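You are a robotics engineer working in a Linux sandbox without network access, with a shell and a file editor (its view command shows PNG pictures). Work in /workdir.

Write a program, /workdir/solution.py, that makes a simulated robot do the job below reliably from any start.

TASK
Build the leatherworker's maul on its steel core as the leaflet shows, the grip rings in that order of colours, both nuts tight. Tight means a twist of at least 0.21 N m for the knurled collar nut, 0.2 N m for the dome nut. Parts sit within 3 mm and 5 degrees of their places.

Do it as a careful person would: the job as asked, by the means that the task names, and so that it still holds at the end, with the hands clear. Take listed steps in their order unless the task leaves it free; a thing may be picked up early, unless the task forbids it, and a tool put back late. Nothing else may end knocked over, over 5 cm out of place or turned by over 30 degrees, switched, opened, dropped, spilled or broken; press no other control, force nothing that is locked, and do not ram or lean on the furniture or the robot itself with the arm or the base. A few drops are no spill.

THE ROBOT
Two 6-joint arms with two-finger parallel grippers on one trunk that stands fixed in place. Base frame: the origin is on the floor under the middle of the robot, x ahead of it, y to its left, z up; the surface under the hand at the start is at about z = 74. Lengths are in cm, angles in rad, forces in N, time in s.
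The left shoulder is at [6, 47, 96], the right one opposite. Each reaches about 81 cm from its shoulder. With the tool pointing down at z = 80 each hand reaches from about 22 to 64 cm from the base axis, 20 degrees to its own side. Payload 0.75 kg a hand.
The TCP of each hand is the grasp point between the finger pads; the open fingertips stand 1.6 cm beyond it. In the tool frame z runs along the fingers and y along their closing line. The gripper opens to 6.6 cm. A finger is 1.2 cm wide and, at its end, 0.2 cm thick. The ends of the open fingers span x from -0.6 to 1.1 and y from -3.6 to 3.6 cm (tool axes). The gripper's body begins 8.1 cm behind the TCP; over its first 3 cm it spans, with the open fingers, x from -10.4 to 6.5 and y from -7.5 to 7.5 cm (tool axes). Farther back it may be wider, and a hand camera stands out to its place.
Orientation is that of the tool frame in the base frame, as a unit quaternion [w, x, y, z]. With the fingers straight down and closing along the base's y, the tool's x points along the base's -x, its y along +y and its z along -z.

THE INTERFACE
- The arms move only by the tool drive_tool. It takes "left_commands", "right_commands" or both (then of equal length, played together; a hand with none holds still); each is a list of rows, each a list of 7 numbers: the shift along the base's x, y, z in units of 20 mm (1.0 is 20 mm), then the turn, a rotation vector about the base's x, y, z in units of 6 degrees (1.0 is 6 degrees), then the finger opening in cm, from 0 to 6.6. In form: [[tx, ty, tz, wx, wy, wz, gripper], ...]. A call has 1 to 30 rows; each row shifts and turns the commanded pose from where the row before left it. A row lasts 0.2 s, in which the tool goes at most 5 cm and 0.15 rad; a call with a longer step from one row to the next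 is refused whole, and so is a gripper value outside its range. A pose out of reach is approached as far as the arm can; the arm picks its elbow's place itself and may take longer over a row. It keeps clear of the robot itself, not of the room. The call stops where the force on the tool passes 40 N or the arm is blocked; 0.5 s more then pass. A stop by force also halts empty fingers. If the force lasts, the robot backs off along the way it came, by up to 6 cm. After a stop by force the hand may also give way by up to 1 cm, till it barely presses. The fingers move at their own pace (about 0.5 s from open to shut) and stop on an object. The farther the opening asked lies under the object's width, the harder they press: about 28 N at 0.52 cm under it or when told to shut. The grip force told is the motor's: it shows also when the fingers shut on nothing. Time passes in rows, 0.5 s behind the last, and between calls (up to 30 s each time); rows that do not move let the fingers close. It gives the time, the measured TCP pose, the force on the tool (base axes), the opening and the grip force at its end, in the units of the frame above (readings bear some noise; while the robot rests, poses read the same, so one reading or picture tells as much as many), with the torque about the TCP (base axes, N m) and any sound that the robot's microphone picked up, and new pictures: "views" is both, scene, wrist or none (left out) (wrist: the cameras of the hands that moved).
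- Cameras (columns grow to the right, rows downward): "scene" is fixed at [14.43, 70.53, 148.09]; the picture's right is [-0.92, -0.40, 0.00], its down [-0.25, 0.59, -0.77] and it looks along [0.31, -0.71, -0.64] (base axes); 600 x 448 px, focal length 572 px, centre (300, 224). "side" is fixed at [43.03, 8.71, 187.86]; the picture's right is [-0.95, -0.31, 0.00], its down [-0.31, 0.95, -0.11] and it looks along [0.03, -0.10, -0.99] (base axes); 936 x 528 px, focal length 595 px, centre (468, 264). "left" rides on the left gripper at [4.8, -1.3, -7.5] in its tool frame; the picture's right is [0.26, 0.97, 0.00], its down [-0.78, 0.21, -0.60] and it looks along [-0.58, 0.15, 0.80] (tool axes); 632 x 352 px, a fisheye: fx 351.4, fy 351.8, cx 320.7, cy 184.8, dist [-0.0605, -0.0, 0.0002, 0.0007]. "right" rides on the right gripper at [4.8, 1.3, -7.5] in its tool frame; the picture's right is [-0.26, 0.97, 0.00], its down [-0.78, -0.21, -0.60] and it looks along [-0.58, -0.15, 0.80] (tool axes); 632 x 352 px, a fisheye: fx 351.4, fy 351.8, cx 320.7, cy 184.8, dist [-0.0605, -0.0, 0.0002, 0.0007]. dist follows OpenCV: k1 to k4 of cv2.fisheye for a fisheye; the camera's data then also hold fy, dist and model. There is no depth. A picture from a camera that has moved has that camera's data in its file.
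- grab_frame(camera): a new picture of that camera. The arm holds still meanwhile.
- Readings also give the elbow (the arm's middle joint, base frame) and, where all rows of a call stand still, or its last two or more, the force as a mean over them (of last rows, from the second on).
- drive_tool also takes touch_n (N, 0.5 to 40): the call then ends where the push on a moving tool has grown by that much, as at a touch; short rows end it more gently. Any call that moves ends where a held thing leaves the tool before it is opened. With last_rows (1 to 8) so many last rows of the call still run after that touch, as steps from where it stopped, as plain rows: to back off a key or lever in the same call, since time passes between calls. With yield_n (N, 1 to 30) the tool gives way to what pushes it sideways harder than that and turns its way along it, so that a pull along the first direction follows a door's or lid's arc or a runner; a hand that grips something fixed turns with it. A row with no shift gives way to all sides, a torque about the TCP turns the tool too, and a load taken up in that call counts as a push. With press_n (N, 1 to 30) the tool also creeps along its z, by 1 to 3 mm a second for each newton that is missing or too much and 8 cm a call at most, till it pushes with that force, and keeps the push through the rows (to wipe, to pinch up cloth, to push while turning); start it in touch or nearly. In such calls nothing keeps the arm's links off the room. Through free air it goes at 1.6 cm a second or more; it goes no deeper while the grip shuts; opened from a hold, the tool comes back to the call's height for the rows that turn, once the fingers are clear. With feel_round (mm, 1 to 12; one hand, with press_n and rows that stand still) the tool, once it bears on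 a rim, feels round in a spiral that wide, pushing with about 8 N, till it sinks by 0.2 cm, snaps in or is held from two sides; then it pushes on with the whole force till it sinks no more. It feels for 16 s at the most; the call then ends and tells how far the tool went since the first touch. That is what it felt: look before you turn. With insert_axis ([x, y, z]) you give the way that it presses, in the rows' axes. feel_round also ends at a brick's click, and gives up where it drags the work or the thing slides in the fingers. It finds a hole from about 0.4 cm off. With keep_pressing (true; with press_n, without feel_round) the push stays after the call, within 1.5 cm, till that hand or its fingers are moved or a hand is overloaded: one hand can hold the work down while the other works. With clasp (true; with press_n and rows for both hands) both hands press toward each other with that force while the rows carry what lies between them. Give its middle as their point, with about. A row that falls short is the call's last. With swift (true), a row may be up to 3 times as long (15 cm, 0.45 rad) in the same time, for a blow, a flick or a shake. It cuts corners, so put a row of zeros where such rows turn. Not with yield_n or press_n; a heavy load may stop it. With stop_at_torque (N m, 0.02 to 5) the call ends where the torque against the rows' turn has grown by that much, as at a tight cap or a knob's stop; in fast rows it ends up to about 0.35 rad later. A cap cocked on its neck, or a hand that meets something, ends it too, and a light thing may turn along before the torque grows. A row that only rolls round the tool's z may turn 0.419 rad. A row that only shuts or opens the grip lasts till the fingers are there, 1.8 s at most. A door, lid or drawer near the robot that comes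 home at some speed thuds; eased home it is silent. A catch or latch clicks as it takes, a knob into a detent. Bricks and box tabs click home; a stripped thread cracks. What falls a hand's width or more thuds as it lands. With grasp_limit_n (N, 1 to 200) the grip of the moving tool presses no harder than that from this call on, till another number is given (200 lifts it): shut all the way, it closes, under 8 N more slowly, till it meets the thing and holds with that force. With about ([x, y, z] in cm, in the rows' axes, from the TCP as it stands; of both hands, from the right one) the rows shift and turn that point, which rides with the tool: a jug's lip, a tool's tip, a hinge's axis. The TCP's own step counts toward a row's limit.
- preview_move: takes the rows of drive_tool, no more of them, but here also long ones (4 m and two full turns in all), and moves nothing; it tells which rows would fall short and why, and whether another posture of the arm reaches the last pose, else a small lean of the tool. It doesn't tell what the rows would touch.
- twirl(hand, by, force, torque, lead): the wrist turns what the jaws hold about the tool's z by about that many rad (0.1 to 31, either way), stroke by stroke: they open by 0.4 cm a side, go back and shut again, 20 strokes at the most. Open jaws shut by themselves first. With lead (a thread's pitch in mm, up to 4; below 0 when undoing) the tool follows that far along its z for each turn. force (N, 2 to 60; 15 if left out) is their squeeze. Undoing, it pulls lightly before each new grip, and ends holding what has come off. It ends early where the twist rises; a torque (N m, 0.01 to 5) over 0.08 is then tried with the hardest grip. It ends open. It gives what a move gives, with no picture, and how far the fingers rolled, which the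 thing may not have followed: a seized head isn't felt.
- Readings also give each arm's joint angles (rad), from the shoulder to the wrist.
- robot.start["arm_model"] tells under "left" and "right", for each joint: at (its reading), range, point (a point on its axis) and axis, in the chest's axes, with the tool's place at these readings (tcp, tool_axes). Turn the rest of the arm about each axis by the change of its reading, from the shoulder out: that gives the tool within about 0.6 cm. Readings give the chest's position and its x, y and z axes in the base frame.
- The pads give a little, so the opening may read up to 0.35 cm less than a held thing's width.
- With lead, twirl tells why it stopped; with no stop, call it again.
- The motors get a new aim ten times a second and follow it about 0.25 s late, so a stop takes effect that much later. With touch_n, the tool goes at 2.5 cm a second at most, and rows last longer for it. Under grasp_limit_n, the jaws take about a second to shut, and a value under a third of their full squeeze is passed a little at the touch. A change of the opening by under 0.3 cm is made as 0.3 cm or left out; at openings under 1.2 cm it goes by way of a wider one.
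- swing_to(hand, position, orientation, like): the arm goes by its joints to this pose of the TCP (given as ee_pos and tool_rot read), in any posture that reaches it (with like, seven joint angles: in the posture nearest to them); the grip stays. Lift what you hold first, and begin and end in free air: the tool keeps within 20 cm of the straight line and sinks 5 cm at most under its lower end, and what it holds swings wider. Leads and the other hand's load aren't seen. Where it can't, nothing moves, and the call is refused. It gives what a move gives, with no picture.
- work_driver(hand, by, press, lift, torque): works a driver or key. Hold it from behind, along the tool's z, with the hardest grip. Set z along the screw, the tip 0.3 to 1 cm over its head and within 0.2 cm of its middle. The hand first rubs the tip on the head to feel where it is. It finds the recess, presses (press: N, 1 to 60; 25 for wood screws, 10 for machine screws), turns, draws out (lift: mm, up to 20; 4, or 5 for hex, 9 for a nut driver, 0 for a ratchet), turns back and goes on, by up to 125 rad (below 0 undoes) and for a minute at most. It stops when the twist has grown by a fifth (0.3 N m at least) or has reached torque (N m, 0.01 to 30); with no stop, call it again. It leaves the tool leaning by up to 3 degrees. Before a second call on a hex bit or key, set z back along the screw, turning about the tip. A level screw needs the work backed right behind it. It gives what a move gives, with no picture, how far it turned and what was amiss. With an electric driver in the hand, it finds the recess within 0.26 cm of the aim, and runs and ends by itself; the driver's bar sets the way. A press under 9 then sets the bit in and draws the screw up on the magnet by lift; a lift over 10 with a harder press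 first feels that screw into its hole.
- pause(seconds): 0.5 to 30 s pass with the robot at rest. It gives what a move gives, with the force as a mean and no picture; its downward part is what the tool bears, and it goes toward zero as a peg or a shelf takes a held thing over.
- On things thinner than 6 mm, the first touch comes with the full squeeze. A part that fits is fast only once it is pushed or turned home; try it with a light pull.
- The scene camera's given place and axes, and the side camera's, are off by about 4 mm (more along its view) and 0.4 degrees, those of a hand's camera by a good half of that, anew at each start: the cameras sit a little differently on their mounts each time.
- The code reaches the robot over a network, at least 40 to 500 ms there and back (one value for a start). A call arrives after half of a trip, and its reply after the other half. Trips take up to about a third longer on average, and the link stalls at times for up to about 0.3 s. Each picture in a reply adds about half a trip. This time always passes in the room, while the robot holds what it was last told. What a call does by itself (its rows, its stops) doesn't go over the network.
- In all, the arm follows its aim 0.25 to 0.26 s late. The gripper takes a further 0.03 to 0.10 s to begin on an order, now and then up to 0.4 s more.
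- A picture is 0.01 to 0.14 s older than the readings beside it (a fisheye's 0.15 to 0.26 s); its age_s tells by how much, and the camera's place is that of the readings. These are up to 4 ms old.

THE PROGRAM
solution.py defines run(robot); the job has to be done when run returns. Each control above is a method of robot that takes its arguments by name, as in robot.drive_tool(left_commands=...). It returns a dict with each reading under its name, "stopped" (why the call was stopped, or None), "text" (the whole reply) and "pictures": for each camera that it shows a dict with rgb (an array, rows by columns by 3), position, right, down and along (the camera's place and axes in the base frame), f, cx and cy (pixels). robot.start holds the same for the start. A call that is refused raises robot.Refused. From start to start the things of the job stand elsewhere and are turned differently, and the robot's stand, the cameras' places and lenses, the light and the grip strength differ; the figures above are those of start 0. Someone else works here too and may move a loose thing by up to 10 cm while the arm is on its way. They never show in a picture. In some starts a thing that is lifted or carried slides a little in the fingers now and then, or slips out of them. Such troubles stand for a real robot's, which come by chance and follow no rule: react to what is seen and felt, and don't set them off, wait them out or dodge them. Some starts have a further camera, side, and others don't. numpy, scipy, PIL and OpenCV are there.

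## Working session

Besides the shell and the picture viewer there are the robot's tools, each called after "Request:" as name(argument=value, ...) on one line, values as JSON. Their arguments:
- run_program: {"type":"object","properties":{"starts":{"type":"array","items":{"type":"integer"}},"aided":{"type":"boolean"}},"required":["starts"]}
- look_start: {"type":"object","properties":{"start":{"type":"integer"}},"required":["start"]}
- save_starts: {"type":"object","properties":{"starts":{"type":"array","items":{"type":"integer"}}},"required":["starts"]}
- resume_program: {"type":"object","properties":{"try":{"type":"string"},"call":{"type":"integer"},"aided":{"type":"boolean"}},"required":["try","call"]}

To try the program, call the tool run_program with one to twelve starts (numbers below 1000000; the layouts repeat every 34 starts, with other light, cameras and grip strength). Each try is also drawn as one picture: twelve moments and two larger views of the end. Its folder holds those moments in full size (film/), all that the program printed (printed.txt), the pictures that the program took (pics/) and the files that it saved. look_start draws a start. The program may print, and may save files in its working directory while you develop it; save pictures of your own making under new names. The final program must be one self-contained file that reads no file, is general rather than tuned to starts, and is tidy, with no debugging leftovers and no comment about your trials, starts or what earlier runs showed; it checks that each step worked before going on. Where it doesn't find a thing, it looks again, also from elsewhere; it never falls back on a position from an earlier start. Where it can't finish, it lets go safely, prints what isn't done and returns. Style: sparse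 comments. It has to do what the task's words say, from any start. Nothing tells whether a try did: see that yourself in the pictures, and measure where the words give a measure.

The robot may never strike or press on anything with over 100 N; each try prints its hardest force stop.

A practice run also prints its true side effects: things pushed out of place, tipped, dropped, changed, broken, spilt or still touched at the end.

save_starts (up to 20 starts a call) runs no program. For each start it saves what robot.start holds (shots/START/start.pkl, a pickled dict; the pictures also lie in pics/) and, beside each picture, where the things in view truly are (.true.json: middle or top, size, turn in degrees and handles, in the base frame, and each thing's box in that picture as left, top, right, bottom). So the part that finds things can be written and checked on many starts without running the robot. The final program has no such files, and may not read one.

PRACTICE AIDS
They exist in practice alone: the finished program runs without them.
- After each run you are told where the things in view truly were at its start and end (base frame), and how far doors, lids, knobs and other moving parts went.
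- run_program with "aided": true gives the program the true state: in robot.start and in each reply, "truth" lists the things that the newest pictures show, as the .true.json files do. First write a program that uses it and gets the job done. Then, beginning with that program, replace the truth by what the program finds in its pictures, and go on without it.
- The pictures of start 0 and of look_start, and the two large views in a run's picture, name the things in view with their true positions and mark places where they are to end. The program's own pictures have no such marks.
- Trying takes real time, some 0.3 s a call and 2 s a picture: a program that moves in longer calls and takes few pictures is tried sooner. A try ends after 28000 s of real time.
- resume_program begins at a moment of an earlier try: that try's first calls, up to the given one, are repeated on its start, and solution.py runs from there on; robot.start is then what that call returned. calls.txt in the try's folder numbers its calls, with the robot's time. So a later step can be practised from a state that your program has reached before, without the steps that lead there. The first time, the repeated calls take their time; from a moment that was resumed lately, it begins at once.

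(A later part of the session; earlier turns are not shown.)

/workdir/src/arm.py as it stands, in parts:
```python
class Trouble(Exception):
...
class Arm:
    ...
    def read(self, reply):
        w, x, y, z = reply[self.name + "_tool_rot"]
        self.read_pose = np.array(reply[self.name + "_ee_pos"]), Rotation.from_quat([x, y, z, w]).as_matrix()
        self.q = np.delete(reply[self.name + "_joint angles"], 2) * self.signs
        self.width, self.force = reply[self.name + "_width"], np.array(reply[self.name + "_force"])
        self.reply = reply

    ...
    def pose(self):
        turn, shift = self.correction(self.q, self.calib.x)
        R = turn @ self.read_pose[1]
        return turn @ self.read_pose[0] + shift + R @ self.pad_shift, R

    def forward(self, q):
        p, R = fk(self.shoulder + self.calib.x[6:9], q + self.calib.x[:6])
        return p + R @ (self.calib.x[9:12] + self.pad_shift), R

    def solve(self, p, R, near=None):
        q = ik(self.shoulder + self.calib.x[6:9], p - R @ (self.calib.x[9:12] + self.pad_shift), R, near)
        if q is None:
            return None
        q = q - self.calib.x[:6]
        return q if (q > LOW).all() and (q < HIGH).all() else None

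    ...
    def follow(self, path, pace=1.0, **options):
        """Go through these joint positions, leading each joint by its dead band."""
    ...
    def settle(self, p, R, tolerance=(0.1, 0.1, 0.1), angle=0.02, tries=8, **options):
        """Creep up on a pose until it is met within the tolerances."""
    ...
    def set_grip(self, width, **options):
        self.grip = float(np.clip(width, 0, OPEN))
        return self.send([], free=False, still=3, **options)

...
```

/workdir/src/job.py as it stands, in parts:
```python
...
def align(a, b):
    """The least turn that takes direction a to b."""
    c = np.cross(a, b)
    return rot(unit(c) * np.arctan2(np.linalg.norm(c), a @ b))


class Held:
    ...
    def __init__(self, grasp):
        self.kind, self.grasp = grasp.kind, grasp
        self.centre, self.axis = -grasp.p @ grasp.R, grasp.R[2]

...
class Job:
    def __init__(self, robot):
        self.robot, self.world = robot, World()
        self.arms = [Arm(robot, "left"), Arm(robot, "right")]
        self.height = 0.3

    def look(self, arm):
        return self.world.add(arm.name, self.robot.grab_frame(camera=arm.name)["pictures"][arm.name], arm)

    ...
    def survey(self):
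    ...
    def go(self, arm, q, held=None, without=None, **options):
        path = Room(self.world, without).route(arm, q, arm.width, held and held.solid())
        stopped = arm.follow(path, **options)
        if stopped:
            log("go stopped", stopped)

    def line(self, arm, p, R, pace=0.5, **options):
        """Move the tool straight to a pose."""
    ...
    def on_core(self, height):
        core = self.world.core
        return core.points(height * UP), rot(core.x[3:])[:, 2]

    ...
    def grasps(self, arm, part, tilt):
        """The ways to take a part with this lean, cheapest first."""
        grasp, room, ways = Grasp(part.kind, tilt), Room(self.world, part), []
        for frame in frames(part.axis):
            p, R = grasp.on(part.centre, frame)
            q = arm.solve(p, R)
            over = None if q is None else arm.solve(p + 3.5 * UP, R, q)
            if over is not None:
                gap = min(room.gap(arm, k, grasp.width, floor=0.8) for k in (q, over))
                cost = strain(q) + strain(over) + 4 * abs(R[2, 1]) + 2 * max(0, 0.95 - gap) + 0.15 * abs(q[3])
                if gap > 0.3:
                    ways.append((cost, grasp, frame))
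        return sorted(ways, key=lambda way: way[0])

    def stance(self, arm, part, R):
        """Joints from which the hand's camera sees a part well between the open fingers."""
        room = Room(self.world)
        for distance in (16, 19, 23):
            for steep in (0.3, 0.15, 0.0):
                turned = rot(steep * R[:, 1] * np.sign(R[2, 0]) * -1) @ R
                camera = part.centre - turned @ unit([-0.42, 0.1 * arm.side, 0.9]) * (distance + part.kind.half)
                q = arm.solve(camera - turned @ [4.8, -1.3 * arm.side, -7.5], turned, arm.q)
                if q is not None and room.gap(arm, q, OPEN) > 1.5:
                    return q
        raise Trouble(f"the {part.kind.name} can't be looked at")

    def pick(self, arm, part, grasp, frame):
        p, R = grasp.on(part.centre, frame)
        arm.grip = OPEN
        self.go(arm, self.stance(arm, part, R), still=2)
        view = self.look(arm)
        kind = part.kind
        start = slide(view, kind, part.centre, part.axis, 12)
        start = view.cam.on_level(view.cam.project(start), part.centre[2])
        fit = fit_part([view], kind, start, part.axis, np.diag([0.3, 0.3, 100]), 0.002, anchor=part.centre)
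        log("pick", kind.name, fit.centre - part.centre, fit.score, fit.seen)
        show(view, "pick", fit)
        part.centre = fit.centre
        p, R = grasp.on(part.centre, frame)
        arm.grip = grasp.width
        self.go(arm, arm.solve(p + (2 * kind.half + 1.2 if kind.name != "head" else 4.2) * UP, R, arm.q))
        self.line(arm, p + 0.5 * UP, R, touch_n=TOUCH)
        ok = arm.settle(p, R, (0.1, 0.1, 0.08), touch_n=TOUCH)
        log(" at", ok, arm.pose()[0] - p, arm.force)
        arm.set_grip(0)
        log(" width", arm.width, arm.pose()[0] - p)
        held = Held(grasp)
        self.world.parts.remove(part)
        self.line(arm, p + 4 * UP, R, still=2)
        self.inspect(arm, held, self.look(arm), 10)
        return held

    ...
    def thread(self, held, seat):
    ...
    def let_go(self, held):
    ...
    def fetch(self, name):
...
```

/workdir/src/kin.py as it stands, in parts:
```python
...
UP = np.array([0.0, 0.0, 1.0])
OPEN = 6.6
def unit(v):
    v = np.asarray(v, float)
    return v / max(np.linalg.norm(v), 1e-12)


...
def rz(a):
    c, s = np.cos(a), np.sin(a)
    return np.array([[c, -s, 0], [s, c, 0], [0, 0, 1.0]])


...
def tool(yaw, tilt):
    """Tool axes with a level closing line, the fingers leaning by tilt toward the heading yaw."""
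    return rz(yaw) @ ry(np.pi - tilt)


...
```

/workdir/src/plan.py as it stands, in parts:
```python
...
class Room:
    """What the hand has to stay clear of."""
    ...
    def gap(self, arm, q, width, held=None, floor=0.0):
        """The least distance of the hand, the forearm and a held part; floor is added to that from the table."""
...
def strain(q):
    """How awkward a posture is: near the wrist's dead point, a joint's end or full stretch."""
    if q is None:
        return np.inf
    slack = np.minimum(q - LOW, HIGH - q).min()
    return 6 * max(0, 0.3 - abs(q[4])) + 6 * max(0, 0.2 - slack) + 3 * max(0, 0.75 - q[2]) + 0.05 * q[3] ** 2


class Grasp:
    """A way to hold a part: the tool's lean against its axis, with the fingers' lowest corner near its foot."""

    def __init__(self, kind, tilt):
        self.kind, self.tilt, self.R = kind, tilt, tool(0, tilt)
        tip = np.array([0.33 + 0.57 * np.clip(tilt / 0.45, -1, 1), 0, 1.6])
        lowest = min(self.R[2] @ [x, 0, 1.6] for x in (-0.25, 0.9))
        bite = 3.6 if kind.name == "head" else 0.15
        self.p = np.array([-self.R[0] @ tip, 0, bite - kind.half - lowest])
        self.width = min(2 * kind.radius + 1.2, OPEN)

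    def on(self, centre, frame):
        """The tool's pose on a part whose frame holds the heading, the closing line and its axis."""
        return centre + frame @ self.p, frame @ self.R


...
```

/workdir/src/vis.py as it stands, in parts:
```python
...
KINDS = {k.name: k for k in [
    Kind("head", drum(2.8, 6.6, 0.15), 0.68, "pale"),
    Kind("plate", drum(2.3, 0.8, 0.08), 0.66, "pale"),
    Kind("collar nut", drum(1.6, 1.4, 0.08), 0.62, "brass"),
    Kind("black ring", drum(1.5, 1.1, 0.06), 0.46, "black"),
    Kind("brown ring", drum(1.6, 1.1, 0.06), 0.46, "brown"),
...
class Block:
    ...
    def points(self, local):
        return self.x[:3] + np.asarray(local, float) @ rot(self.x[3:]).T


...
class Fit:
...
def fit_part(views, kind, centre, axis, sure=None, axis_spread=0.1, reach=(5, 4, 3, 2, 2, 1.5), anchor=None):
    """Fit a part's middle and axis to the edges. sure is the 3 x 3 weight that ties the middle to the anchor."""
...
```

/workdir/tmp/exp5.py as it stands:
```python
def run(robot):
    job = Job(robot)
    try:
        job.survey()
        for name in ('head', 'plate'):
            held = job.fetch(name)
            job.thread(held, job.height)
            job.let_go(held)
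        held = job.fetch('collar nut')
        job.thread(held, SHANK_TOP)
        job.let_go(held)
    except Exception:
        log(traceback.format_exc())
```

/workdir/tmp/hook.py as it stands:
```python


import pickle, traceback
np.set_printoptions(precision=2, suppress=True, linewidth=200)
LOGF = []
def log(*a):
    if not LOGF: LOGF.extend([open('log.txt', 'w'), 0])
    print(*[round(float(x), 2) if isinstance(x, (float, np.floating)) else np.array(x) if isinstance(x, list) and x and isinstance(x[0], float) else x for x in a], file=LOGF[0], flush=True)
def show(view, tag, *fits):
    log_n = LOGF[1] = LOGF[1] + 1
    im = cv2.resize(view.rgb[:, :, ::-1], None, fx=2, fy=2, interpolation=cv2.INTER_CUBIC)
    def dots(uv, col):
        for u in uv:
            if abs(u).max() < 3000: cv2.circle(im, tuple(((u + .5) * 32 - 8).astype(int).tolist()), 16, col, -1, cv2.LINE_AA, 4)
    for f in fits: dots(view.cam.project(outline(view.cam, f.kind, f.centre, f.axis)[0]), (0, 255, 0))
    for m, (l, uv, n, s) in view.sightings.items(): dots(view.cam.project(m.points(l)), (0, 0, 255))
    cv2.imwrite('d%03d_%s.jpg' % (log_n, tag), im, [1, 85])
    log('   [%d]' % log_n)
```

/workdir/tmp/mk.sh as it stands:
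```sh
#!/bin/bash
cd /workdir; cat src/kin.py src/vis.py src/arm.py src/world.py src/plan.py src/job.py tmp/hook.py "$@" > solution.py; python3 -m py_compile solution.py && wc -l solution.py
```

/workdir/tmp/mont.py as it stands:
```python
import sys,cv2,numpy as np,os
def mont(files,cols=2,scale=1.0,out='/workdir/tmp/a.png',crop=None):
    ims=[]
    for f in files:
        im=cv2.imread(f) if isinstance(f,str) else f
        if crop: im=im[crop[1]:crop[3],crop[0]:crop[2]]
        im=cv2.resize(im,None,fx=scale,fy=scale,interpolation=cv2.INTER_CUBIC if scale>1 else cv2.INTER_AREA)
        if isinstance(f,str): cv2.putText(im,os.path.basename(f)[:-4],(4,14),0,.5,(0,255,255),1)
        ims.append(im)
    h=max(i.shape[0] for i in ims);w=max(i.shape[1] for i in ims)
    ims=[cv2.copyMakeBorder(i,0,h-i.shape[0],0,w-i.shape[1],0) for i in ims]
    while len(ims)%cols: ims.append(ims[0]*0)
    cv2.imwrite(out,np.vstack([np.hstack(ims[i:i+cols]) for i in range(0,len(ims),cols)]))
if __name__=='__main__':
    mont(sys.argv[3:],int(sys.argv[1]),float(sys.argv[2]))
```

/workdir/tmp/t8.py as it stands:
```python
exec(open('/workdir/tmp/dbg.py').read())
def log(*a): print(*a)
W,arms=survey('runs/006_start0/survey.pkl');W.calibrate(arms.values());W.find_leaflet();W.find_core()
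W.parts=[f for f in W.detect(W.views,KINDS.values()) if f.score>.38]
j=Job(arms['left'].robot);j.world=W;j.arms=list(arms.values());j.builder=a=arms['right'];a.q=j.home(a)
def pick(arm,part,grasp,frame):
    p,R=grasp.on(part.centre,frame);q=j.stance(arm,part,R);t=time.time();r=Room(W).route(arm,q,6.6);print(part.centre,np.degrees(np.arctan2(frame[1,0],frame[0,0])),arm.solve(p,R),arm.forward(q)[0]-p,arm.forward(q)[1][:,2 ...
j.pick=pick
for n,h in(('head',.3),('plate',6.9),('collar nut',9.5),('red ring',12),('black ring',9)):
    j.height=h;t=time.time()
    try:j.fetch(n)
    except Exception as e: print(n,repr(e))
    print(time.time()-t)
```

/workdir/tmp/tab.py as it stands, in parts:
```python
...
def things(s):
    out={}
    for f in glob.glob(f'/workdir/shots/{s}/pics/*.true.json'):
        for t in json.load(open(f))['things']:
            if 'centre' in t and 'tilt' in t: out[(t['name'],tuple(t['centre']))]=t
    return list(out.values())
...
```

```bash
cd /workdir && python3 - <<'E'
s=open('src/job.py').read()
a=s.index('    def stance(');b=s.index('    def pick(')
s=s[:a]+'''    def stances(self, arm, P, distances=(15, 19, 24, 30)):
        """Joints from which the hand's camera sees a place between the open fingers, with their costs and cameras."""
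        room, found = Room(self.world), []
        d = P[:2] - arm.shoulder[:2]
        sight, eye = unit([-0.42, 0.1 * arm.side, 0.9]), np.array([4.8, -1.3 * arm.side, -7.5])
        for distance in distances:
            for tilt in np.radians([-10, 5, 20, 35]):
                for off in np.radians([0, -25, 25, -50, 50]):
                    R = tool(np.arctan2(d[1], d[0]) + off, tilt)
                    camera = P - R @ sight * distance
                    q = arm.solve(camera - R @ eye, R)
                    if strain(q) < 1.5 and room.gap(arm, q, OPEN) > 1.5:
                        rays = np.linspace(camera, P, 25)[:-5, None]
                        hidden = np.linalg.norm(rays - room.points[room.points[:, 2] > P[2] + 1], axis=2).min(initial=9)
                        found.append((strain(q) + distance / 10 + max(0, 2.5 - hidden), q, camera))
        return found

    def stance(self, arm, part, near):
        found = self.stances(arm, part.centre, np.array([15, 19, 24, 30]) + part.kind.half)
        if not found:
            raise Trouble(f"the {part.kind.name} can't be looked at")
        return min(found, key=lambda s: s[0] + 0.4 * abs(s[1] - near).max())[1]

'''+s[b:]
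s=s.replace("self.stance(arm, part, R)","self.stance(arm, part, arm.solve(p, R))")
s=s.replace("0.15 * abs(q[3])\n","0.15 * abs(q[3]) + 0.1 * q[5] ** 2\n")
open('src/job.py','w').write(s)
E
sed -i 's/q=j.stance(arm,part,R)/q=j.stance(arm,part,arm.solve(p,R))/' tmp/t8.py; python3 tmp/t8.py; tmp/mk.sh tmp/exp5.py; python3 -c "
import sys;sys.path.insert(0,'tmp')
from tab import things
for s in(5,7,11,21,31):print(s,[(t['name'][-6:],t['centre'][:2]) for t in things(s) if 'ring' not in t['name']])"
```

```text
options []
head ValueError('min() iterable argument is empty')
0.003137826919555664
options [(np.float64(23.78), 45), (np.float64(2.43), 50)]
[52.62  9.56 75.6 ] 50.00000020872497 [0.86 1.15 0.86 0.04 0.25 0.01] [-7.52 -2.58  4.79] [ 0.52  0.25 -0.82] 2 0.13883304595947266 (np.float64(0.3799254922780978), np.float64(0.2479016875433997))
0.1908578872680664
options [(np.float64(22.6), 30), (np.float64(0.51), 40), (np.float64(0.22), 45), (np.float64(0.34), 50)]
[ 46.99 -26.3   75.9 ] 30.000000167584723 [ 0.41  0.52  2.25 -0.11 -0.42  0.08] [-3.24 -1.3   4.42] [ 0.31  0.15 -0.94] 1 0.013395547866821289 (np.float64(0.19897792858970337), np.float64(0.5969675379422655))
0.16083478927612305
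options [(np.float64(1.01), 30), (np.float64(0.67), 40), (np.float64(0.6), 45), (np.float64(0.31), 50)]
[ 50.55 -18.05  75.75] 30.000000064665183 [ 0.57  0.64  2.01  0.19 -0.39 -0.09] [-2.82 -1.57  4.21] [ 0.29  0.19 -0.94] 1 0.015495777130126953 (np.float64(0.2657206845561856), np.float64(0.4224346127428326))
0.14708256721496582
options [(np.float64(23.41), 30), (np.float64(0.57), 40), (np.float64(0.77), 45), (np.float64(0.78), 50)]
[43.24  0.95 75.75] 10.000000011782896 [ 1.06  0.89  1.32 -0.87  0.68  1.56] [-4.84  0.12  2.94] [ 0.57  0.02 -0.82] 1 0.019748210906982422 (np.float64(0.11371028584189113), np.float64(0.7715004631416985))
0.13457345962524414
1244 solution.py
5 [('l head', [61.9, 6.5]), (' plate', [42.8, 8.1]), ('pommel', [49.8, 2.9]), ('ar nut', [46.2, -10.1]), ('me nut', [44.1, 0.6]), ('l core', [51.0, -3.5]), (' board', [53.0, -3.5])]
7 [('l head', [40.6, -16.2]), (' plate', [60.5, -17.9]), ('pommel', [59.9, -1.6]), ('ar nut', [58.2, -9.3]), ('me nut', [40.0, -31.8]), ('l core', [51.0, -13.5]), (' board', [53.0, -13.5])]
11 [('l head', [39.7, -3.8]), (' plate', [40.8, -24.0]), ('pommel', [50.3, -35.2]), ('ar nut', [43.1, -17.7]), ('me nut', [55.6, -44.1]), ('l core', [51.0, -13.5]), (' board', [53.0, -13.5])]
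21 [('l head', [62.0, -4.6]), (' plate', [52.5, -27.3]), ('pommel', [64.6, -41.0]), ('ar nut', [52.9, -7.1]), ('me nut', [60.0, -19.6]), ('l core', [51.0, -13.5]), (' board', [53.0, -13.5])]
31 [('l head', [61.3, -5.0]), (' plate', [48.9, -1.5]), ('pommel', [58.9, -15.6]), ('ar nut', [41.0, -21.1]), ('me nut', [64.7, -40.4]), ('l core', [51.0, -8.5]), (' board', [53.0, -8.5])]
```

Request:
run_program(starts=[7,11])

```text
start 7: the program ran to its end; ended at 195 s after 94 calls; force stops 0; side effects: none; picture: runs/007_start7/film.png
truly, at the start (base frame, cm): maul head middle [40.6, -16.2, 78.5], turned -37.0 degrees; head plate middle [60.5, -17.9, 75.6], turned 63.0 degrees; leather grip ring middle [40.5, -8.1, 75.7], turned 88.0 degrees; leather grip ring middle [50.2, 14.3, 75.7], turned -54.0 degrees; leather grip ring middle [43.2, -41.2, 75.7], turned 47.0 degrees; leather grip ring middle [46.4, 5.3, 75.7], turned 129.0 degrees; leather grip ring middle [44.2, 24.4, 75.7], turned 70.0 degrees; leather grip ring middle [64.9, -42.9, 75.7], turned -62.0 degrees; leather grip ring middle [50.5, 21.7, 75.7], turned 135.0 degrees; leather grip ring middle [49.1, -44.9, 75.7], turned 85.0 degrees; leather grip ring middle [53.8, 5.8, 75.7], turned 31.0 degrees; brass pommel middle [59.9, -1.6, 75.6], turned 178.0 degrees; knurled collar nut middle [58.2, -9.3, 75.9], turned 11.0 degrees; dome nut middle [40.0, -31.8, 76.2], turned 81.0 degrees; maul core middle [51.0, -13.5, 86.0], turned -90.0 degrees; maul board middle [53.0, -13.5, 74.9], turned -90.0 degrees
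truly, at the end (base frame, cm): maul head middle [51.1, -13.4, 79.5], turned 9.0 degrees; head plate middle [51.1, -13.5, 83.2], turned 60.0 degrees; leather grip ring middle [40.5, -8.1, 75.7], turned 88.0 degrees; leather grip ring middle [50.2, 14.3, 75.7], turned -54.0 degrees; leather grip ring middle [43.2, -41.2, 75.7], turned 47.0 degrees; leather grip ring middle [46.4, 5.3, 75.7], turned 129.0 degrees; leather grip ring middle [44.2, 24.4, 75.7], turned 70.0 degrees; leather grip ring middle [64.9, -42.9, 75.7], turned -62.0 degrees; leather grip ring middle [50.5, 21.7, 75.7], turned 135.0 degrees; leather grip ring middle [49.1, -44.9, 75.7], turned 85.0 degrees; leather grip ring middle [53.8, 5.8, 75.7], turned 31.0 degrees; brass pommel middle [59.9, -1.6, 75.6], turned 178.0 degrees; knurled collar nut middle [58.2, -9.3, 75.9], turned 11.0 degrees; dome nut middle [40.0, -31.8, 76.2], turned 81.0 degrees; maul core middle [51.0, -13.5, 86.0], turned -90.0 degrees; maul board middle [53.0, -13.5, 74.9], turned -90.0 degrees
truly, parts that move: brown mailer right inner wall turns from 90 (shut) to 0 (open) degrees: 0 at the start, 0 to 0 on the way, 0 at the end

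start 11: the program ran to its end; ended at 217 s after 128 calls; force stops 0; side effects: none; picture: runs/007_start11/film.png
truly, at the start (base frame, cm): maul head middle [39.7, -3.8, 78.5], turned -20.0 degrees; head plate middle [40.8, -24.0, 75.6], turned 103.0 degrees; leather grip ring middle [55.9, -32.5, 75.7], turned -70.0 degrees; leather grip ring middle [40.8, 14.5, 75.7], turned -11.0 degrees; leather grip ring middle [61.0, -42.8, 75.7], turned -128.0 degrees; leather grip ring middle [41.5, 22.7, 75.7], turned -14.0 degrees; leather grip ring middle [51.6, 20.8, 75.7], turned -43.0 degrees; leather grip ring middle [43.5, -34.2, 75.7], turned 151.0 degrees; leather grip ring middle [45.8, 8.6, 75.7], turned 47.0 degrees; leather grip ring middle [60.3, -13.2, 75.7], turned 115.0 degrees; leather grip ring middle [52.2, 13.8, 75.7], turned 83.0 degrees; brass pommel middle [50.3, -35.2, 75.6], turned -17.0 degrees; knurled collar nut middle [43.1, -17.7, 75.9], turned -9.0 degrees; dome nut middle [55.6, -44.1, 76.2], turned 92.0 degrees; maul core middle [51.0, -13.5, 86.0], turned -90.0 degrees; maul board middle [53.0, -13.5, 74.9], turned -90.0 degrees
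truly, at the end (base frame, cm): maul head middle [51.0, -13.5, 79.5], turned 16.0 degrees; head plate middle [51.0, -13.5, 83.2], turned 158.0 degrees; leather grip ring middle [55.9, -32.5, 75.7], turned -70.0 degrees; leather grip ring middle [40.8, 14.5, 75.7], turned -11.0 degrees; leather grip ring middle [61.0, -42.8, 75.7], turned -128.0 degrees; leather grip ring middle [41.5, 22.7, 75.7], turned -14.0 degrees; leather grip ring middle [51.6, 20.8, 75.7], turned -43.0 degrees; leather grip ring middle [43.5, -34.2, 75.7], turned 151.0 degrees; leather grip ring middle [45.8, 8.6, 75.7], turned 47.0 degrees; leather grip ring middle [60.3, -13.2, 75.7], turned 115.0 degrees; leather grip ring middle [52.2, 13.8, 75.7], turned 83.0 degrees; brass pommel middle [50.3, -35.2, 75.6], turned -17.0 degrees; knurled collar nut middle [51.0, -13.5, 85.3], turned -6.0 degrees; dome nut middle [55.6, -44.1, 76.2], turned 92.0 degrees; maul core middle [51.0, -13.5, 86.0], turned -90.0 degrees; maul board middle [53.0, -13.5, 74.9], turned -90.0 degrees
truly, parts that move: brown mailer right inner wall turns from 90 (shut) to 0 (open) degrees: 0 at the start, 0 to 0 on the way, 0 at the end
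```

```bash
cd /workdir && cat runs/007_start11/log.txt | grep -v '^   \[' ; echo; tail -n +18 runs/007_start7/log.txt | grep -v '^   \['; python3 tmp/mont.py 4 0.38 runs/007_start11/d*.jpg
```

```text
pads 0.11 [-0.07 -0.23 -0.03]
pads 0.04 [ 0.29  0.1  -0.26]
dome nut [ 55.83 -44.11  76.25] [ 0. -0.  1.] 0.69
red ring [ 43.7  -34.19  75.75] [ 0. -0.  1.] 0.68
beige ring [ 61.17 -42.79  75.75] [ 0. -0.  1.] 0.68
collar nut [ 43.31 -17.71  75.9 ] [0. 0. 1.] 0.67
black ring [ 56.07 -32.51  75.75] [ 0. -0.  1.] 0.63
beige ring [45.99  8.58 75.75] [0. 0. 1.] 0.62
brown ring [ 60.47 -13.22  75.75] [0. 0. 1.] 0.62
pommel [ 50.5  -35.2   75.65] [ 0. -0.  1.] 0.61
beige ring [51.76 20.75 75.75] [ 0. -0.  1.] 0.61
brown ring [41.   14.48 75.75] [0. 0. 1.] 0.6
red ring [41.73 22.7  75.75] [0. 0. 1.] 0.56
head [39.89 -3.81 78.5 ] [-0. -0.  1.] 0.56
black ring [52.36 13.73 75.75] [ 0. -0.  1.] 0.49
plate [ 41.03 -24.01  75.6 ] [0. 0. 1.] 0.44
core [ 51.18 -13.54  75.2 ] [-0.18 -0.11  0.  ] 71.9
options [(np.float64(0.67), 60), (np.float64(0.71), 65)]
pick head [0.04 0.1  0.  ] 0.6 [1.]
 at True [-0.    0.08  0.04] [ 0.7  0.8 -0.9]
 width 5.52 [-0.02  0.06  0.02]
 held [ 0.2   0.03 -0.19] [ 0.2  -1.23 -0.35] 0.51 [0.54] 5.52
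thread 0.64 86.52
 core 0 [ 51.14 -13.47  96.8 ] [0. 0. 0. 0. 0. 0.]
 held [-0.01 -0.02  0.09] [ 0.21  1.09 -0.34] 0.6 [0.5] 5.52
 core 0 [ 51.14 -13.47  96.8 ] [0. 0. 0. 0. 0. 0.]
 held [ 0.02  0.   -0.  ] [-0.01 -0.17  0.01] 0.54 [0.54] 5.52
 over True [-0.02  0.03  0.15] [ 1.   0.9 -0.8] [ 0.35  0.44  1.39  1.09  1.11 -1.57]
 in None [ 0.08  0.   -0.02] [-2.  -0.5 -0.8]
 in None [ 0.12 -0.06 -0.51] [-2.2 -1.4 -0.8]
 in None [ 0.12 -0.04 -0.77] [-0.9 -0.2 -0.6]
 held [ 0.    0.   -0.06] [-0.06 -0.08  0.11] 0.63 [0.55] 5.52
 down 17.49 None [ 0.   -0.18 -0.28] [ 1.3  0.  -0.1]
 down 14.08 None [-0.03 -0.14 -0.04] [ 1.1 -0.5 -0.6]
 down 10.68 None [-0.1  -0.1  -0.03] [ 1.7 -0.5  0.2]
 down 7.27 None [-0.04 -0.17 -0.06] [1.1 0.  1. ]
 down 3.86 None [-0.02 -0.15 -0.11] [-5.1 -3.5 -0.1]
 down 0.45 None [ 0.09 -0.08  0.47] [-8.8 -7.5  7. ]
 held [-0.03  0.01  0.03] [-0.06 -0.28  0.1 ] 0.62 [0.55] 5.52
 seated [ 0.07 -0.   -0.26] 0.37
options [(np.float64(29.48), 30), (np.float64(25.14), 40), (np.float64(22.62), 45), (np.float64(1.69), 50)]
pick plate [-0.03  0.04 -0.  ] 0.66 [0.83]
 at True [0.02 0.05 0.06] [-0.9 -1.2  2.6]
 width 4.5 [0.06 0.13 0.05]
 held [ 0.06 -0.05 -0.08] [ 0.26  0.54 -0.3 ] 0.58 [0.89] 4.5
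thread 1.22 56.52
 core 0 [ 51.14 -13.47  96.8 ] [0. 0. 0. 0. 0. 0.]
 held [0.01 0.11 0.02] [-0.12 -0.58  0.14] 0.6 [0.88] 4.5
 core 0.83 [ 51.14 -13.47  96.8 ] [-0.38  0.2  -0.    0.    0.01  0.01]
 held [-0.    0.02 -0.02] [-0.11 -0.    0.13] 0.55 [0.88] 4.5
 over True [-0.01  0.04  0.03] [ 3.1  1.1 -2. ] [ 0.51  0.29  1.67  0.79  0.52 -1.03]
 in None [0.01 0.1  0.52] [-1.2 -1.  -0.6]
 in None [0.   0.11 0.2 ] [-1.3 -0.5 -0.7]
 in None [ 0.02  0.04 -0.37] [-2.8 -0.5 -0.2]
 held [-0.04 -0.    0.02] [ 0.02 -0.02 -0.02] 0.52 [0.88] 4.5
 down 17.44 None [-0.07 -0.12  0.05] [0.5 0.6 0.4]
 down 13.98 None [ 0.11 -0.08  0.08] [0.9 0.7 1.1]
 down 10.51 None [ 0.02 -0.06 -0.02] [ 0.4  0.2 -0.1]
 down 7.05 None [0.11 0.12 0.7 ] [-3.3 -2.5  7. ]
 held [ 0.02 -0.04 -0.05] [-0.12  1.67  0.15] 0.48 [0.88] 4.5
 seated [0.14 0.32 0.2 ] 0.24
options [(np.float64(27.2), 30), (np.float64(23.27), 40), (np.float64(1.31), 45), (np.float64(1.4), 50)]
pick collar nut [ 0.05  0.1  -0.  ] 0.7 [1.]
 at True [0.03 0.03 0.08] [2.  1.5 5.8]
 width 3.1 [ 0.07 -0.03  0.08]
 held [ 0.06  0.01 -0.07] [-0.21  0.48  0.21] 0.38 [0.81] 3.1
thread 1.13 56.53
 core 0 [ 51.14 -13.47  96.8 ] [0. 0. 0. 0. 0. 0.]
 held [ 0.18 -0.01  0.21] [-0.2   0.79  0.2 ] 0.42 [0.81] 3.1
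 core 0.5 [ 51.14 -13.47  96.8 ] [0. 0. 0. 0. 0. 0.]
 held [-0.01  0.02 -0.05] [ 0.1   0.09 -0.11] 0.4 [0.82] 3.1
 over True [ 0.01  0.01 -0.1 ] [-0.7  0.1 -0.1] [ 0.53  0.3   1.61  0.62  0.59 -0.86]
 in None [-0.02  0.07  0.12] [-1.2 -1.5 -0.5]
 in None [-0.04  0.12 -0.13] [0.8 0.3 0.5]
 in None [-0.05  0.07 -0.49] [ 1.1 -0.4  1.2]
 held [0.04 0.01 0.01] [-0.12 -0.13  0.13] 0.42 [0.82] 3.1
 down 18.09 None [-0.02 -0.03  0.11] [0.  1.  0.9]
 down 15.28 None [-0.06  0.02  0.1 ] [0.3 0.3 0.8]
 down 12.46 None [-0.04  0.02  0.18] [ 0.3 -0.7  1.1]
 down 9.65 None [-0.08 -0.02  0.1 ] [1.3 0.9 0.6]
 held [-0.06 -0.03  0.03] [ 0.5  -0.62 -0.51] 0.4 [0.81] 3.12
 seated [ 0.06 -0.05 -0.42] 0.04

options [(np.float64(0.65), 60), (np.float64(0.69), 65)]
pick head [-0.08  0.05 -0.  ] 0.58 [1.]
 at True [ 0.07  0.   -0.01] [-1.2 -2.   3. ]
 width 5.47 [0.12 0.04 0.  ]
 held [ 0.15 -0.05 -0.13] [-0.1  -1.    0.18] 0.48 [0.57] 5.47
thread 0.64 86.95
 core 0 [ 51.32 -12.96  96.8 ] [0. 0. 0. 0. 0. 0.]
 held [-0.02 -0.02  0.02] [ 0.01  0.21 -0.03] 0.5 [0.55] 5.47
 core 0 [ 51.32 -12.96  96.8 ] [0. 0. 0. 0. 0. 0.]
 held [ 0.04  0.01 -0.  ] [-0.04 -0.4   0.06] 0.62 [0.59] 5.47
 over True [-0.03  0.01 -0.02] [-0.3  0.2 -3. ] [ 0.37  0.43  1.39  1.05  1.1  -1.61]
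 in None [ 0.06 -0.09  0.37] [-0.5 -0.3 -0.6]
 in None [ 0.09 -0.09 -0.22] [-5.2 -2.2 -1.5]
 in None [ 0.12 -0.06 -0.38] [-2.9 -0.6 -0.9]
 held [ 0.   -0.03 -0.01] [ 0.01  0.5  -0.02] 0.61 [0.59] 5.47
 down 17.49 None [-0.1  -0.06 -0.01] [-0.1 -0.1  0. ]
 down 14.08 None [-0.06 -0.15 -0.03] [ 0.7  0.3 -1. ]
 down 10.68 None [-0.05 -0.15 -0.07] [ 0.7 -0.1 -0.8]
 down 7.27 None [-0.04 -0.06  0.04] [ 1.7  0.1 -0.3]
 down 3.86 None [ 0.01 -0.06 -0.07] [-2.8 -1.8  0.4]
 down 0.45 None [ 0.03 -0.09  0.34] [-6.5 -4.1  2.8]
 held [-0.03 -0.   -0.02] [ 0.03 -1.34 -0.03] 0.66 [0.59] 5.47
 seated [ 0.04 -0.01  0.44] 0.54
options [(np.float64(29.06), 30), (np.float64(25.05), 40), (np.float64(22.75), 45), (np.float64(1.9), 50)]
pick plate [-0.02 -0.2  -0.  ] 0.51 [1.]
 at True [ 0.08 -0.04  0.07] [-0.9 -0.8  1.3]
 width 4.48 [ 0.07 -0.02  0.01]
 held [ 0.01 -0.08  0.11] [-0.24 -0.04  0.28] 0.72 [0.97] 4.48
thread 1.12 76.95
 core 0 [ 51.32 -12.96  96.8 ] [0. 0. 0. 0. 0. 0.]
 held [-0.03  0.04  0.07] [ 0.18 -0.5  -0.21] 0.56 [0.93] 4.48
 core 0.86 [ 51.31 -12.95  96.8 ] [-0.48  0.11  0.    0.    0.01  0.01]
 held [ 0.02 -0.02  0.01] [-0.02 -0.03  0.02] 0.58 [0.93] 4.48
 over True [ 0.02  0.   -0.11] [-3.6 -1.8 -0.3] [ 0.43  0.39  1.49  0.87  0.89 -1.39]
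 in None [0.04 0.06 0.23] [-1.2 -1.2 -0.8]
 in None [ 0.1   0.11 -0.25] [-4.3 -1.6 -2.4]
 in None [ 0.11  0.1  -0.57] [-3.1 -1.8 -0.8]
 held [ 0.01  0.02 -0.01] [-0.07 -0.07  0.09] 0.53 [0.94] 4.48
 down 17.44 None [-0.04  0.02  0.07] [-0.1  0.2  1.2]
 down 13.98 None [ 0.02 -0.03 -0.01] [-1.1 -0.7  0.4]
 down 10.51 None [ 0.07 -0.07  0.22] [ 1.  -0.4  0.3]
 down 7.05 None [0.05 0.06 0.58] [-2.7 -2.4  6.6]
 held [ 0.02 -0.03 -0.02] [-0.51  1.44  0.59] 0.44 [0.92] 4.42
 seated [-0.    0.26  0.1 ] 0.22
options []
Traceback (most recent call last):
  File "solution.py", line 1240, in run
    held = job.fetch('collar nut')
  File "solution.py", line 1213, in fetch
    return self.pick(self.builder, part, *min(options, key=lambda o: o[0])[1:])
                                          ~~~^^^^^^^^^^^^^^^^^^^^^^^^^^^^^
ValueError: min() iterable argument is empty
```

View /workdir/tmp/a.png

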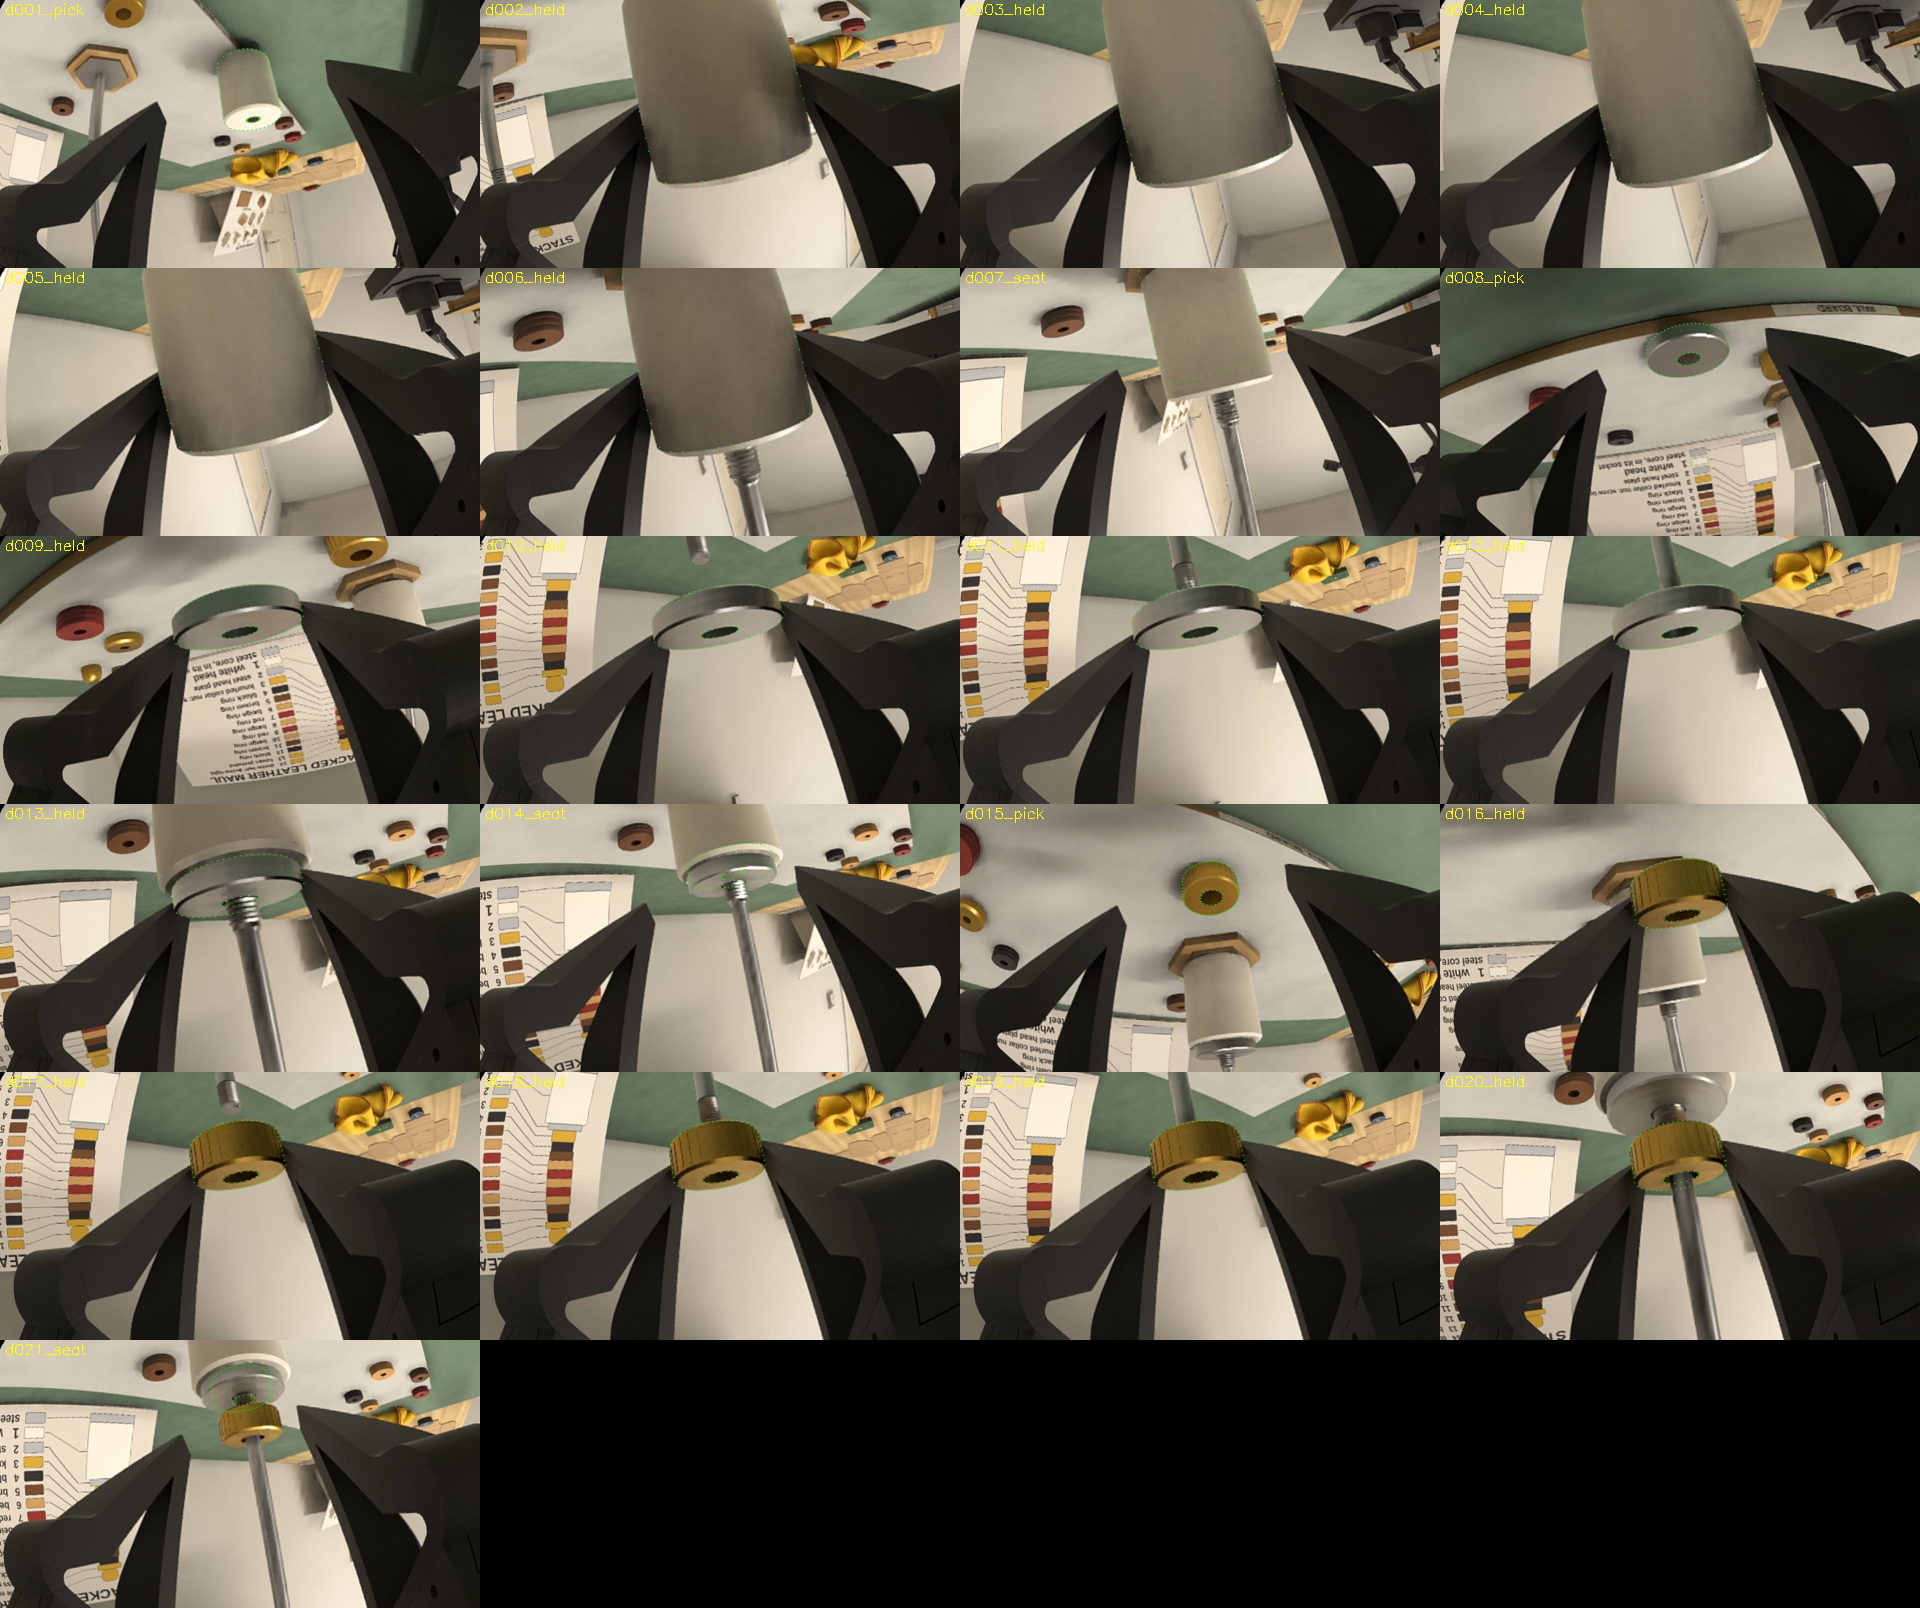

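```bash
cd /workdir && python3 - <<'E'
s=open('src/plan.py').read()
s=s.replace("def __init__(self, kind, tilt):","def __init__(self, kind, tilt, depth=0.0):").replace("self.p = np.array([-self.R[0] @ tip, 0,","self.p = np.array([depth - self.R[0] @ tip, 0,")
open('src/plan.py','w').write(s)
s=open('src/job.py').read()
s=s.replace("self.height = 0.3","self.height = 1.0")
s+='''
    def arc(self, grasp, foot, yaws, lead=0.0, near=None):
        """Joint positions that carry the fingers round a nut on the core."""
        path = []
        for yaw in yaws:
            centre, axis = self.on_core(foot + grasp.kind.half + lead * (yaw - yaws[0]) / (2 * np.pi))
            near = self.builder.solve(*grasp.on(centre, align(UP, axis) @ rz(yaw)), near)
            path.append(near)
        return path

    def sweep(self, kind, foot):
        """The lean and the headings that give the longest clear stroke."""
        arm, room, best = self.builder, Room(self.world), (0, None, None)
        d = self.world.core.x[:2] - arm.shoulder[:2]
        yaws = np.arctan2(d[1], d[0]) + np.radians(np.arange(60, -61, -5))
        for tilt in np.radians(np.arange(30, 86, 5)):
            grasp, run = Grasp(kind, tilt, 0.5 * np.sin(tilt)), []
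            for yaw, q, low in zip(yaws, self.arc(grasp, foot, yaws), self.arc(grasp, foot - 1, yaws)):
                if max(strain(q), strain(low)) > 0.6 or room.gap(arm, low, grasp.width) < 0.05:
                    run = []
                    continue
                run = run + [(yaw, q)] if run and abs(q - run[-1][1]).max() < 0.25 else [(yaw, q)]
                best = max(best, (len(run) - abs(tilt - 1.1), grasp, np.array([r[0] for r in run])), key=lambda b: b[0])
        return best[1:]

    def nut_foot(self, kind, foot):
        view = self.look(self.builder)
        centre, axis = self.on_core(foot + kind.half)
        fit = fit_part([view], kind, centre, axis, np.diag([15, 15, 0.3]), 0.002, (9, 7, 5, 3, 2, 1.5))
        show(view, "nut", fit)
        log(" nut", fit.centre - centre, fit.score)
        return foot + (fit.centre - centre) @ axis
'''
open('src/job.py','w').write(s)
E
cat > tmp/exp6.py <<'E'
def run(robot):
    job = Job(robot)
    try:
        job.survey()
        for name in ('head', 'plate'):
            held = job.fetch(name)
            job.thread(held, job.height)
            job.let_go(held)
        held = job.fetch('collar nut')
        job.thread(held, 9.4)
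        job.height = 9.4
        job.let_go(held)
        job.world.parts.pop()
        kind, arm, foot = held.kind, job.builder, 9.4
        grasp, yaws = job.sweep(kind, foot)
        log('sweep', np.degrees(grasp.tilt), np.degrees(yaws[[0, -1]]))
        p, R = arm.forward(job.arc(grasp, foot, yaws[:1])[0])
        job.go(arm, arm.solve(p - 4 * R[:, 2], R, arm.q))
        job.line(arm, p, R)
        for k in range(26):
            foot = job.nut_foot(kind, foot)
            p, R = arm.forward(job.arc(grasp, foot, yaws[:1])[0])
            ok = arm.settle(p, R, (0.08, 0.08, 0.1), 0.03, 4)
            arm.set_grip(0)
            log(k, 'foot', foot, ok, 'w', arm.width, arm.force, np.array(arm.reply['right_wrist_torque']))
            path = job.arc(grasp, foot, yaws, 0.175, arm.q)[1:]
            for part in np.array_split(path, 3):
                st = arm.follow(part, free=False)
                log('    ', st, arm.pose()[0] - arm.forward(part[-1])[0], arm.force, np.array(arm.reply['right_wrist_torque']), arm.width, [l for l in arm.reply['text'].split('\n') if 'sound' in l.lower()])
                if st: break
            if k == 0: log(arm.reply['text'])
            arm.set_grip(grasp.width)
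            if st: break
            arm.follow(job.arc(grasp, foot, yaws[::-1], 0, arm.q)[1:], still=2)
    except Exception:
        log(traceback.format_exc())
E
tmp/mk.sh tmp/exp6.py; cat >> tmp/t8.py <<'E'
for c in ([51,-3.5],[51,-13.5],[56,-8.5],[51,-23.5]):
  W.core.x[:2]=c;W.parts=[Fit(KINDS['head'],np.r_[c,79.5],UP),Fit(KINDS['plate'],np.r_[c,83.2],UP)]
  for n,f in(('collar nut',9.4),('dome nut',21.6)):
    g,y=j.sweep(KINDS[n],f);print(c,n,np.degrees(g.tilt),np.degrees(y[[0,-1]]),np.array(j.arc(g,f,y[[0,len(y)//2,-1]])).ravel())
E
python3 tmp/t8.py | tail -8
```

```text
1299 solution.py
[51, -3.5] collar nut 70.0 [ 39.03 -15.97] [ 0.78  0.67  1.76  0.29 -0.52 -0.18  0.98  0.78  1.52  1.39 -0.81 -0.89  1.06  1.01  1.04  1.85 -1.23 -1.18]
[51, -3.5] dome nut 45.0 [104.03 -15.97] [ 0.53  0.87  0.62  0.8   1.41 -1.31  0.75  0.47  1.34  0.05  0.54 -0.01  0.97  0.86  0.65 -0.7   1.4   1.3 ]
[51, -13.5] collar nut 75.0 [ 36.67 -23.33] [ 0.61  0.59  2.06  0.04 -0.82 -0.01  0.87  0.66  1.9   1.06 -0.93 -0.52  0.98  0.86  1.44  1.71 -1.28 -0.89]
[51, -13.5] dome nut 40.0 [ 96.67 -23.33] [ 0.4   0.56  1.14  0.74  1.28 -1.44  0.62  0.29  1.59  0.05  0.57 -0.01  0.85  0.56  1.15 -0.65  1.27  1.42]
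[56, -8.5] collar nut 40.0 [97.6 37.6] [ 0.44  0.98  0.79  0.76  1.21 -1.46  0.51  0.74  1.25  0.71  0.68 -1.08  0.63  0.67  1.38  0.05  0.39 -0.01]
[56, -8.5] dome nut 45.0 [ 92.6 -22.4] [ 0.42  0.82  0.71  0.79  1.32 -1.27  0.66  0.49  1.31 -0.1   0.56  0.19  0.86  0.9   0.57 -0.7   1.43  1.27]
[51, -23.5] collar nut 70.0 [ 27.57 -32.43] [ 0.45  0.46  2.26  0.04 -0.8  -0.01  0.74  0.52  2.1   1.09 -0.91 -0.48  0.85  0.7   1.7   1.77 -1.23 -0.8 ]
[51, -23.5] dome nut 40.0 [ 87.57 -32.43] [ 0.21  0.38  1.45  0.77  1.2  -1.54  0.46  0.12  1.82  0.05  0.5  -0.01  0.71  0.37  1.46 -0.68  1.2   1.52]
```

```bash
cd /workdir && sed -i 's/abs(q - run\[-1\]\[1\]).max() < 0.25/abs(q - run[-1][1]).max() < 0.3/' src/job.py && python3 tmp/t8.py | tail -8 && tmp/mk.sh tmp/exp6.py
```

```text
[51, -3.5] collar nut 40.0 [104.03 -15.97] [ 0.55  0.95  0.84  0.76  1.19 -1.48  0.75  0.65  1.41  0.05  0.38 -0.01  0.95  0.94  0.86 -0.67  1.18  1.46]
[51, -3.5] dome nut 50.0 [104.03 -15.97] [ 0.5   0.84  0.72  0.9   1.36 -1.39  0.75  0.44  1.44  0.05  0.39 -0.02  0.99  0.83  0.75 -0.8   1.35  1.38]
[51, -13.5] collar nut 75.0 [ 36.67 -23.33] [ 0.61  0.59  2.06  0.04 -0.82 -0.01  0.87  0.66  1.9   1.06 -0.93 -0.52  0.98  0.86  1.44  1.71 -1.28 -0.89]
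[51, -13.5] dome nut 45.0 [ 96.67 -23.33] [ 0.37  0.56  1.2   0.85  1.25 -1.52  0.62  0.26  1.67  0.05  0.42 -0.01  0.87  0.55  1.21 -0.75  1.24  1.5 ]
[56, -8.5] collar nut 40.0 [ 97.6 -22.4] [ 0.44  0.98  0.79  0.76  1.21 -1.46  0.63  0.67  1.38  0.05  0.39 -0.01  0.83  0.97  0.81 -0.66  1.2   1.44]
[56, -8.5] dome nut 50.0 [ 97.6 -22.4] [ 0.39  0.88  0.66  0.9   1.38 -1.37  0.64  0.46  1.41  0.05  0.4  -0.02  0.88  0.87  0.68 -0.8   1.37  1.36]
[51, -23.5] collar nut 70.0 [ 27.57 -32.43] [ 0.45  0.46  2.26  0.04 -0.8  -0.01  0.74  0.52  2.1   1.09 -0.91 -0.48  0.85  0.7   1.7   1.77 -1.23 -0.8 ]
[51, -23.5] dome nut 40.0 [ 87.57 -32.43] [ 0.21  0.38  1.45  0.77  1.2  -1.54  0.46  0.12  1.82  0.05  0.5  -0.01  0.71  0.37  1.46 -0.68  1.2   1.52]
1299 solution.py
```

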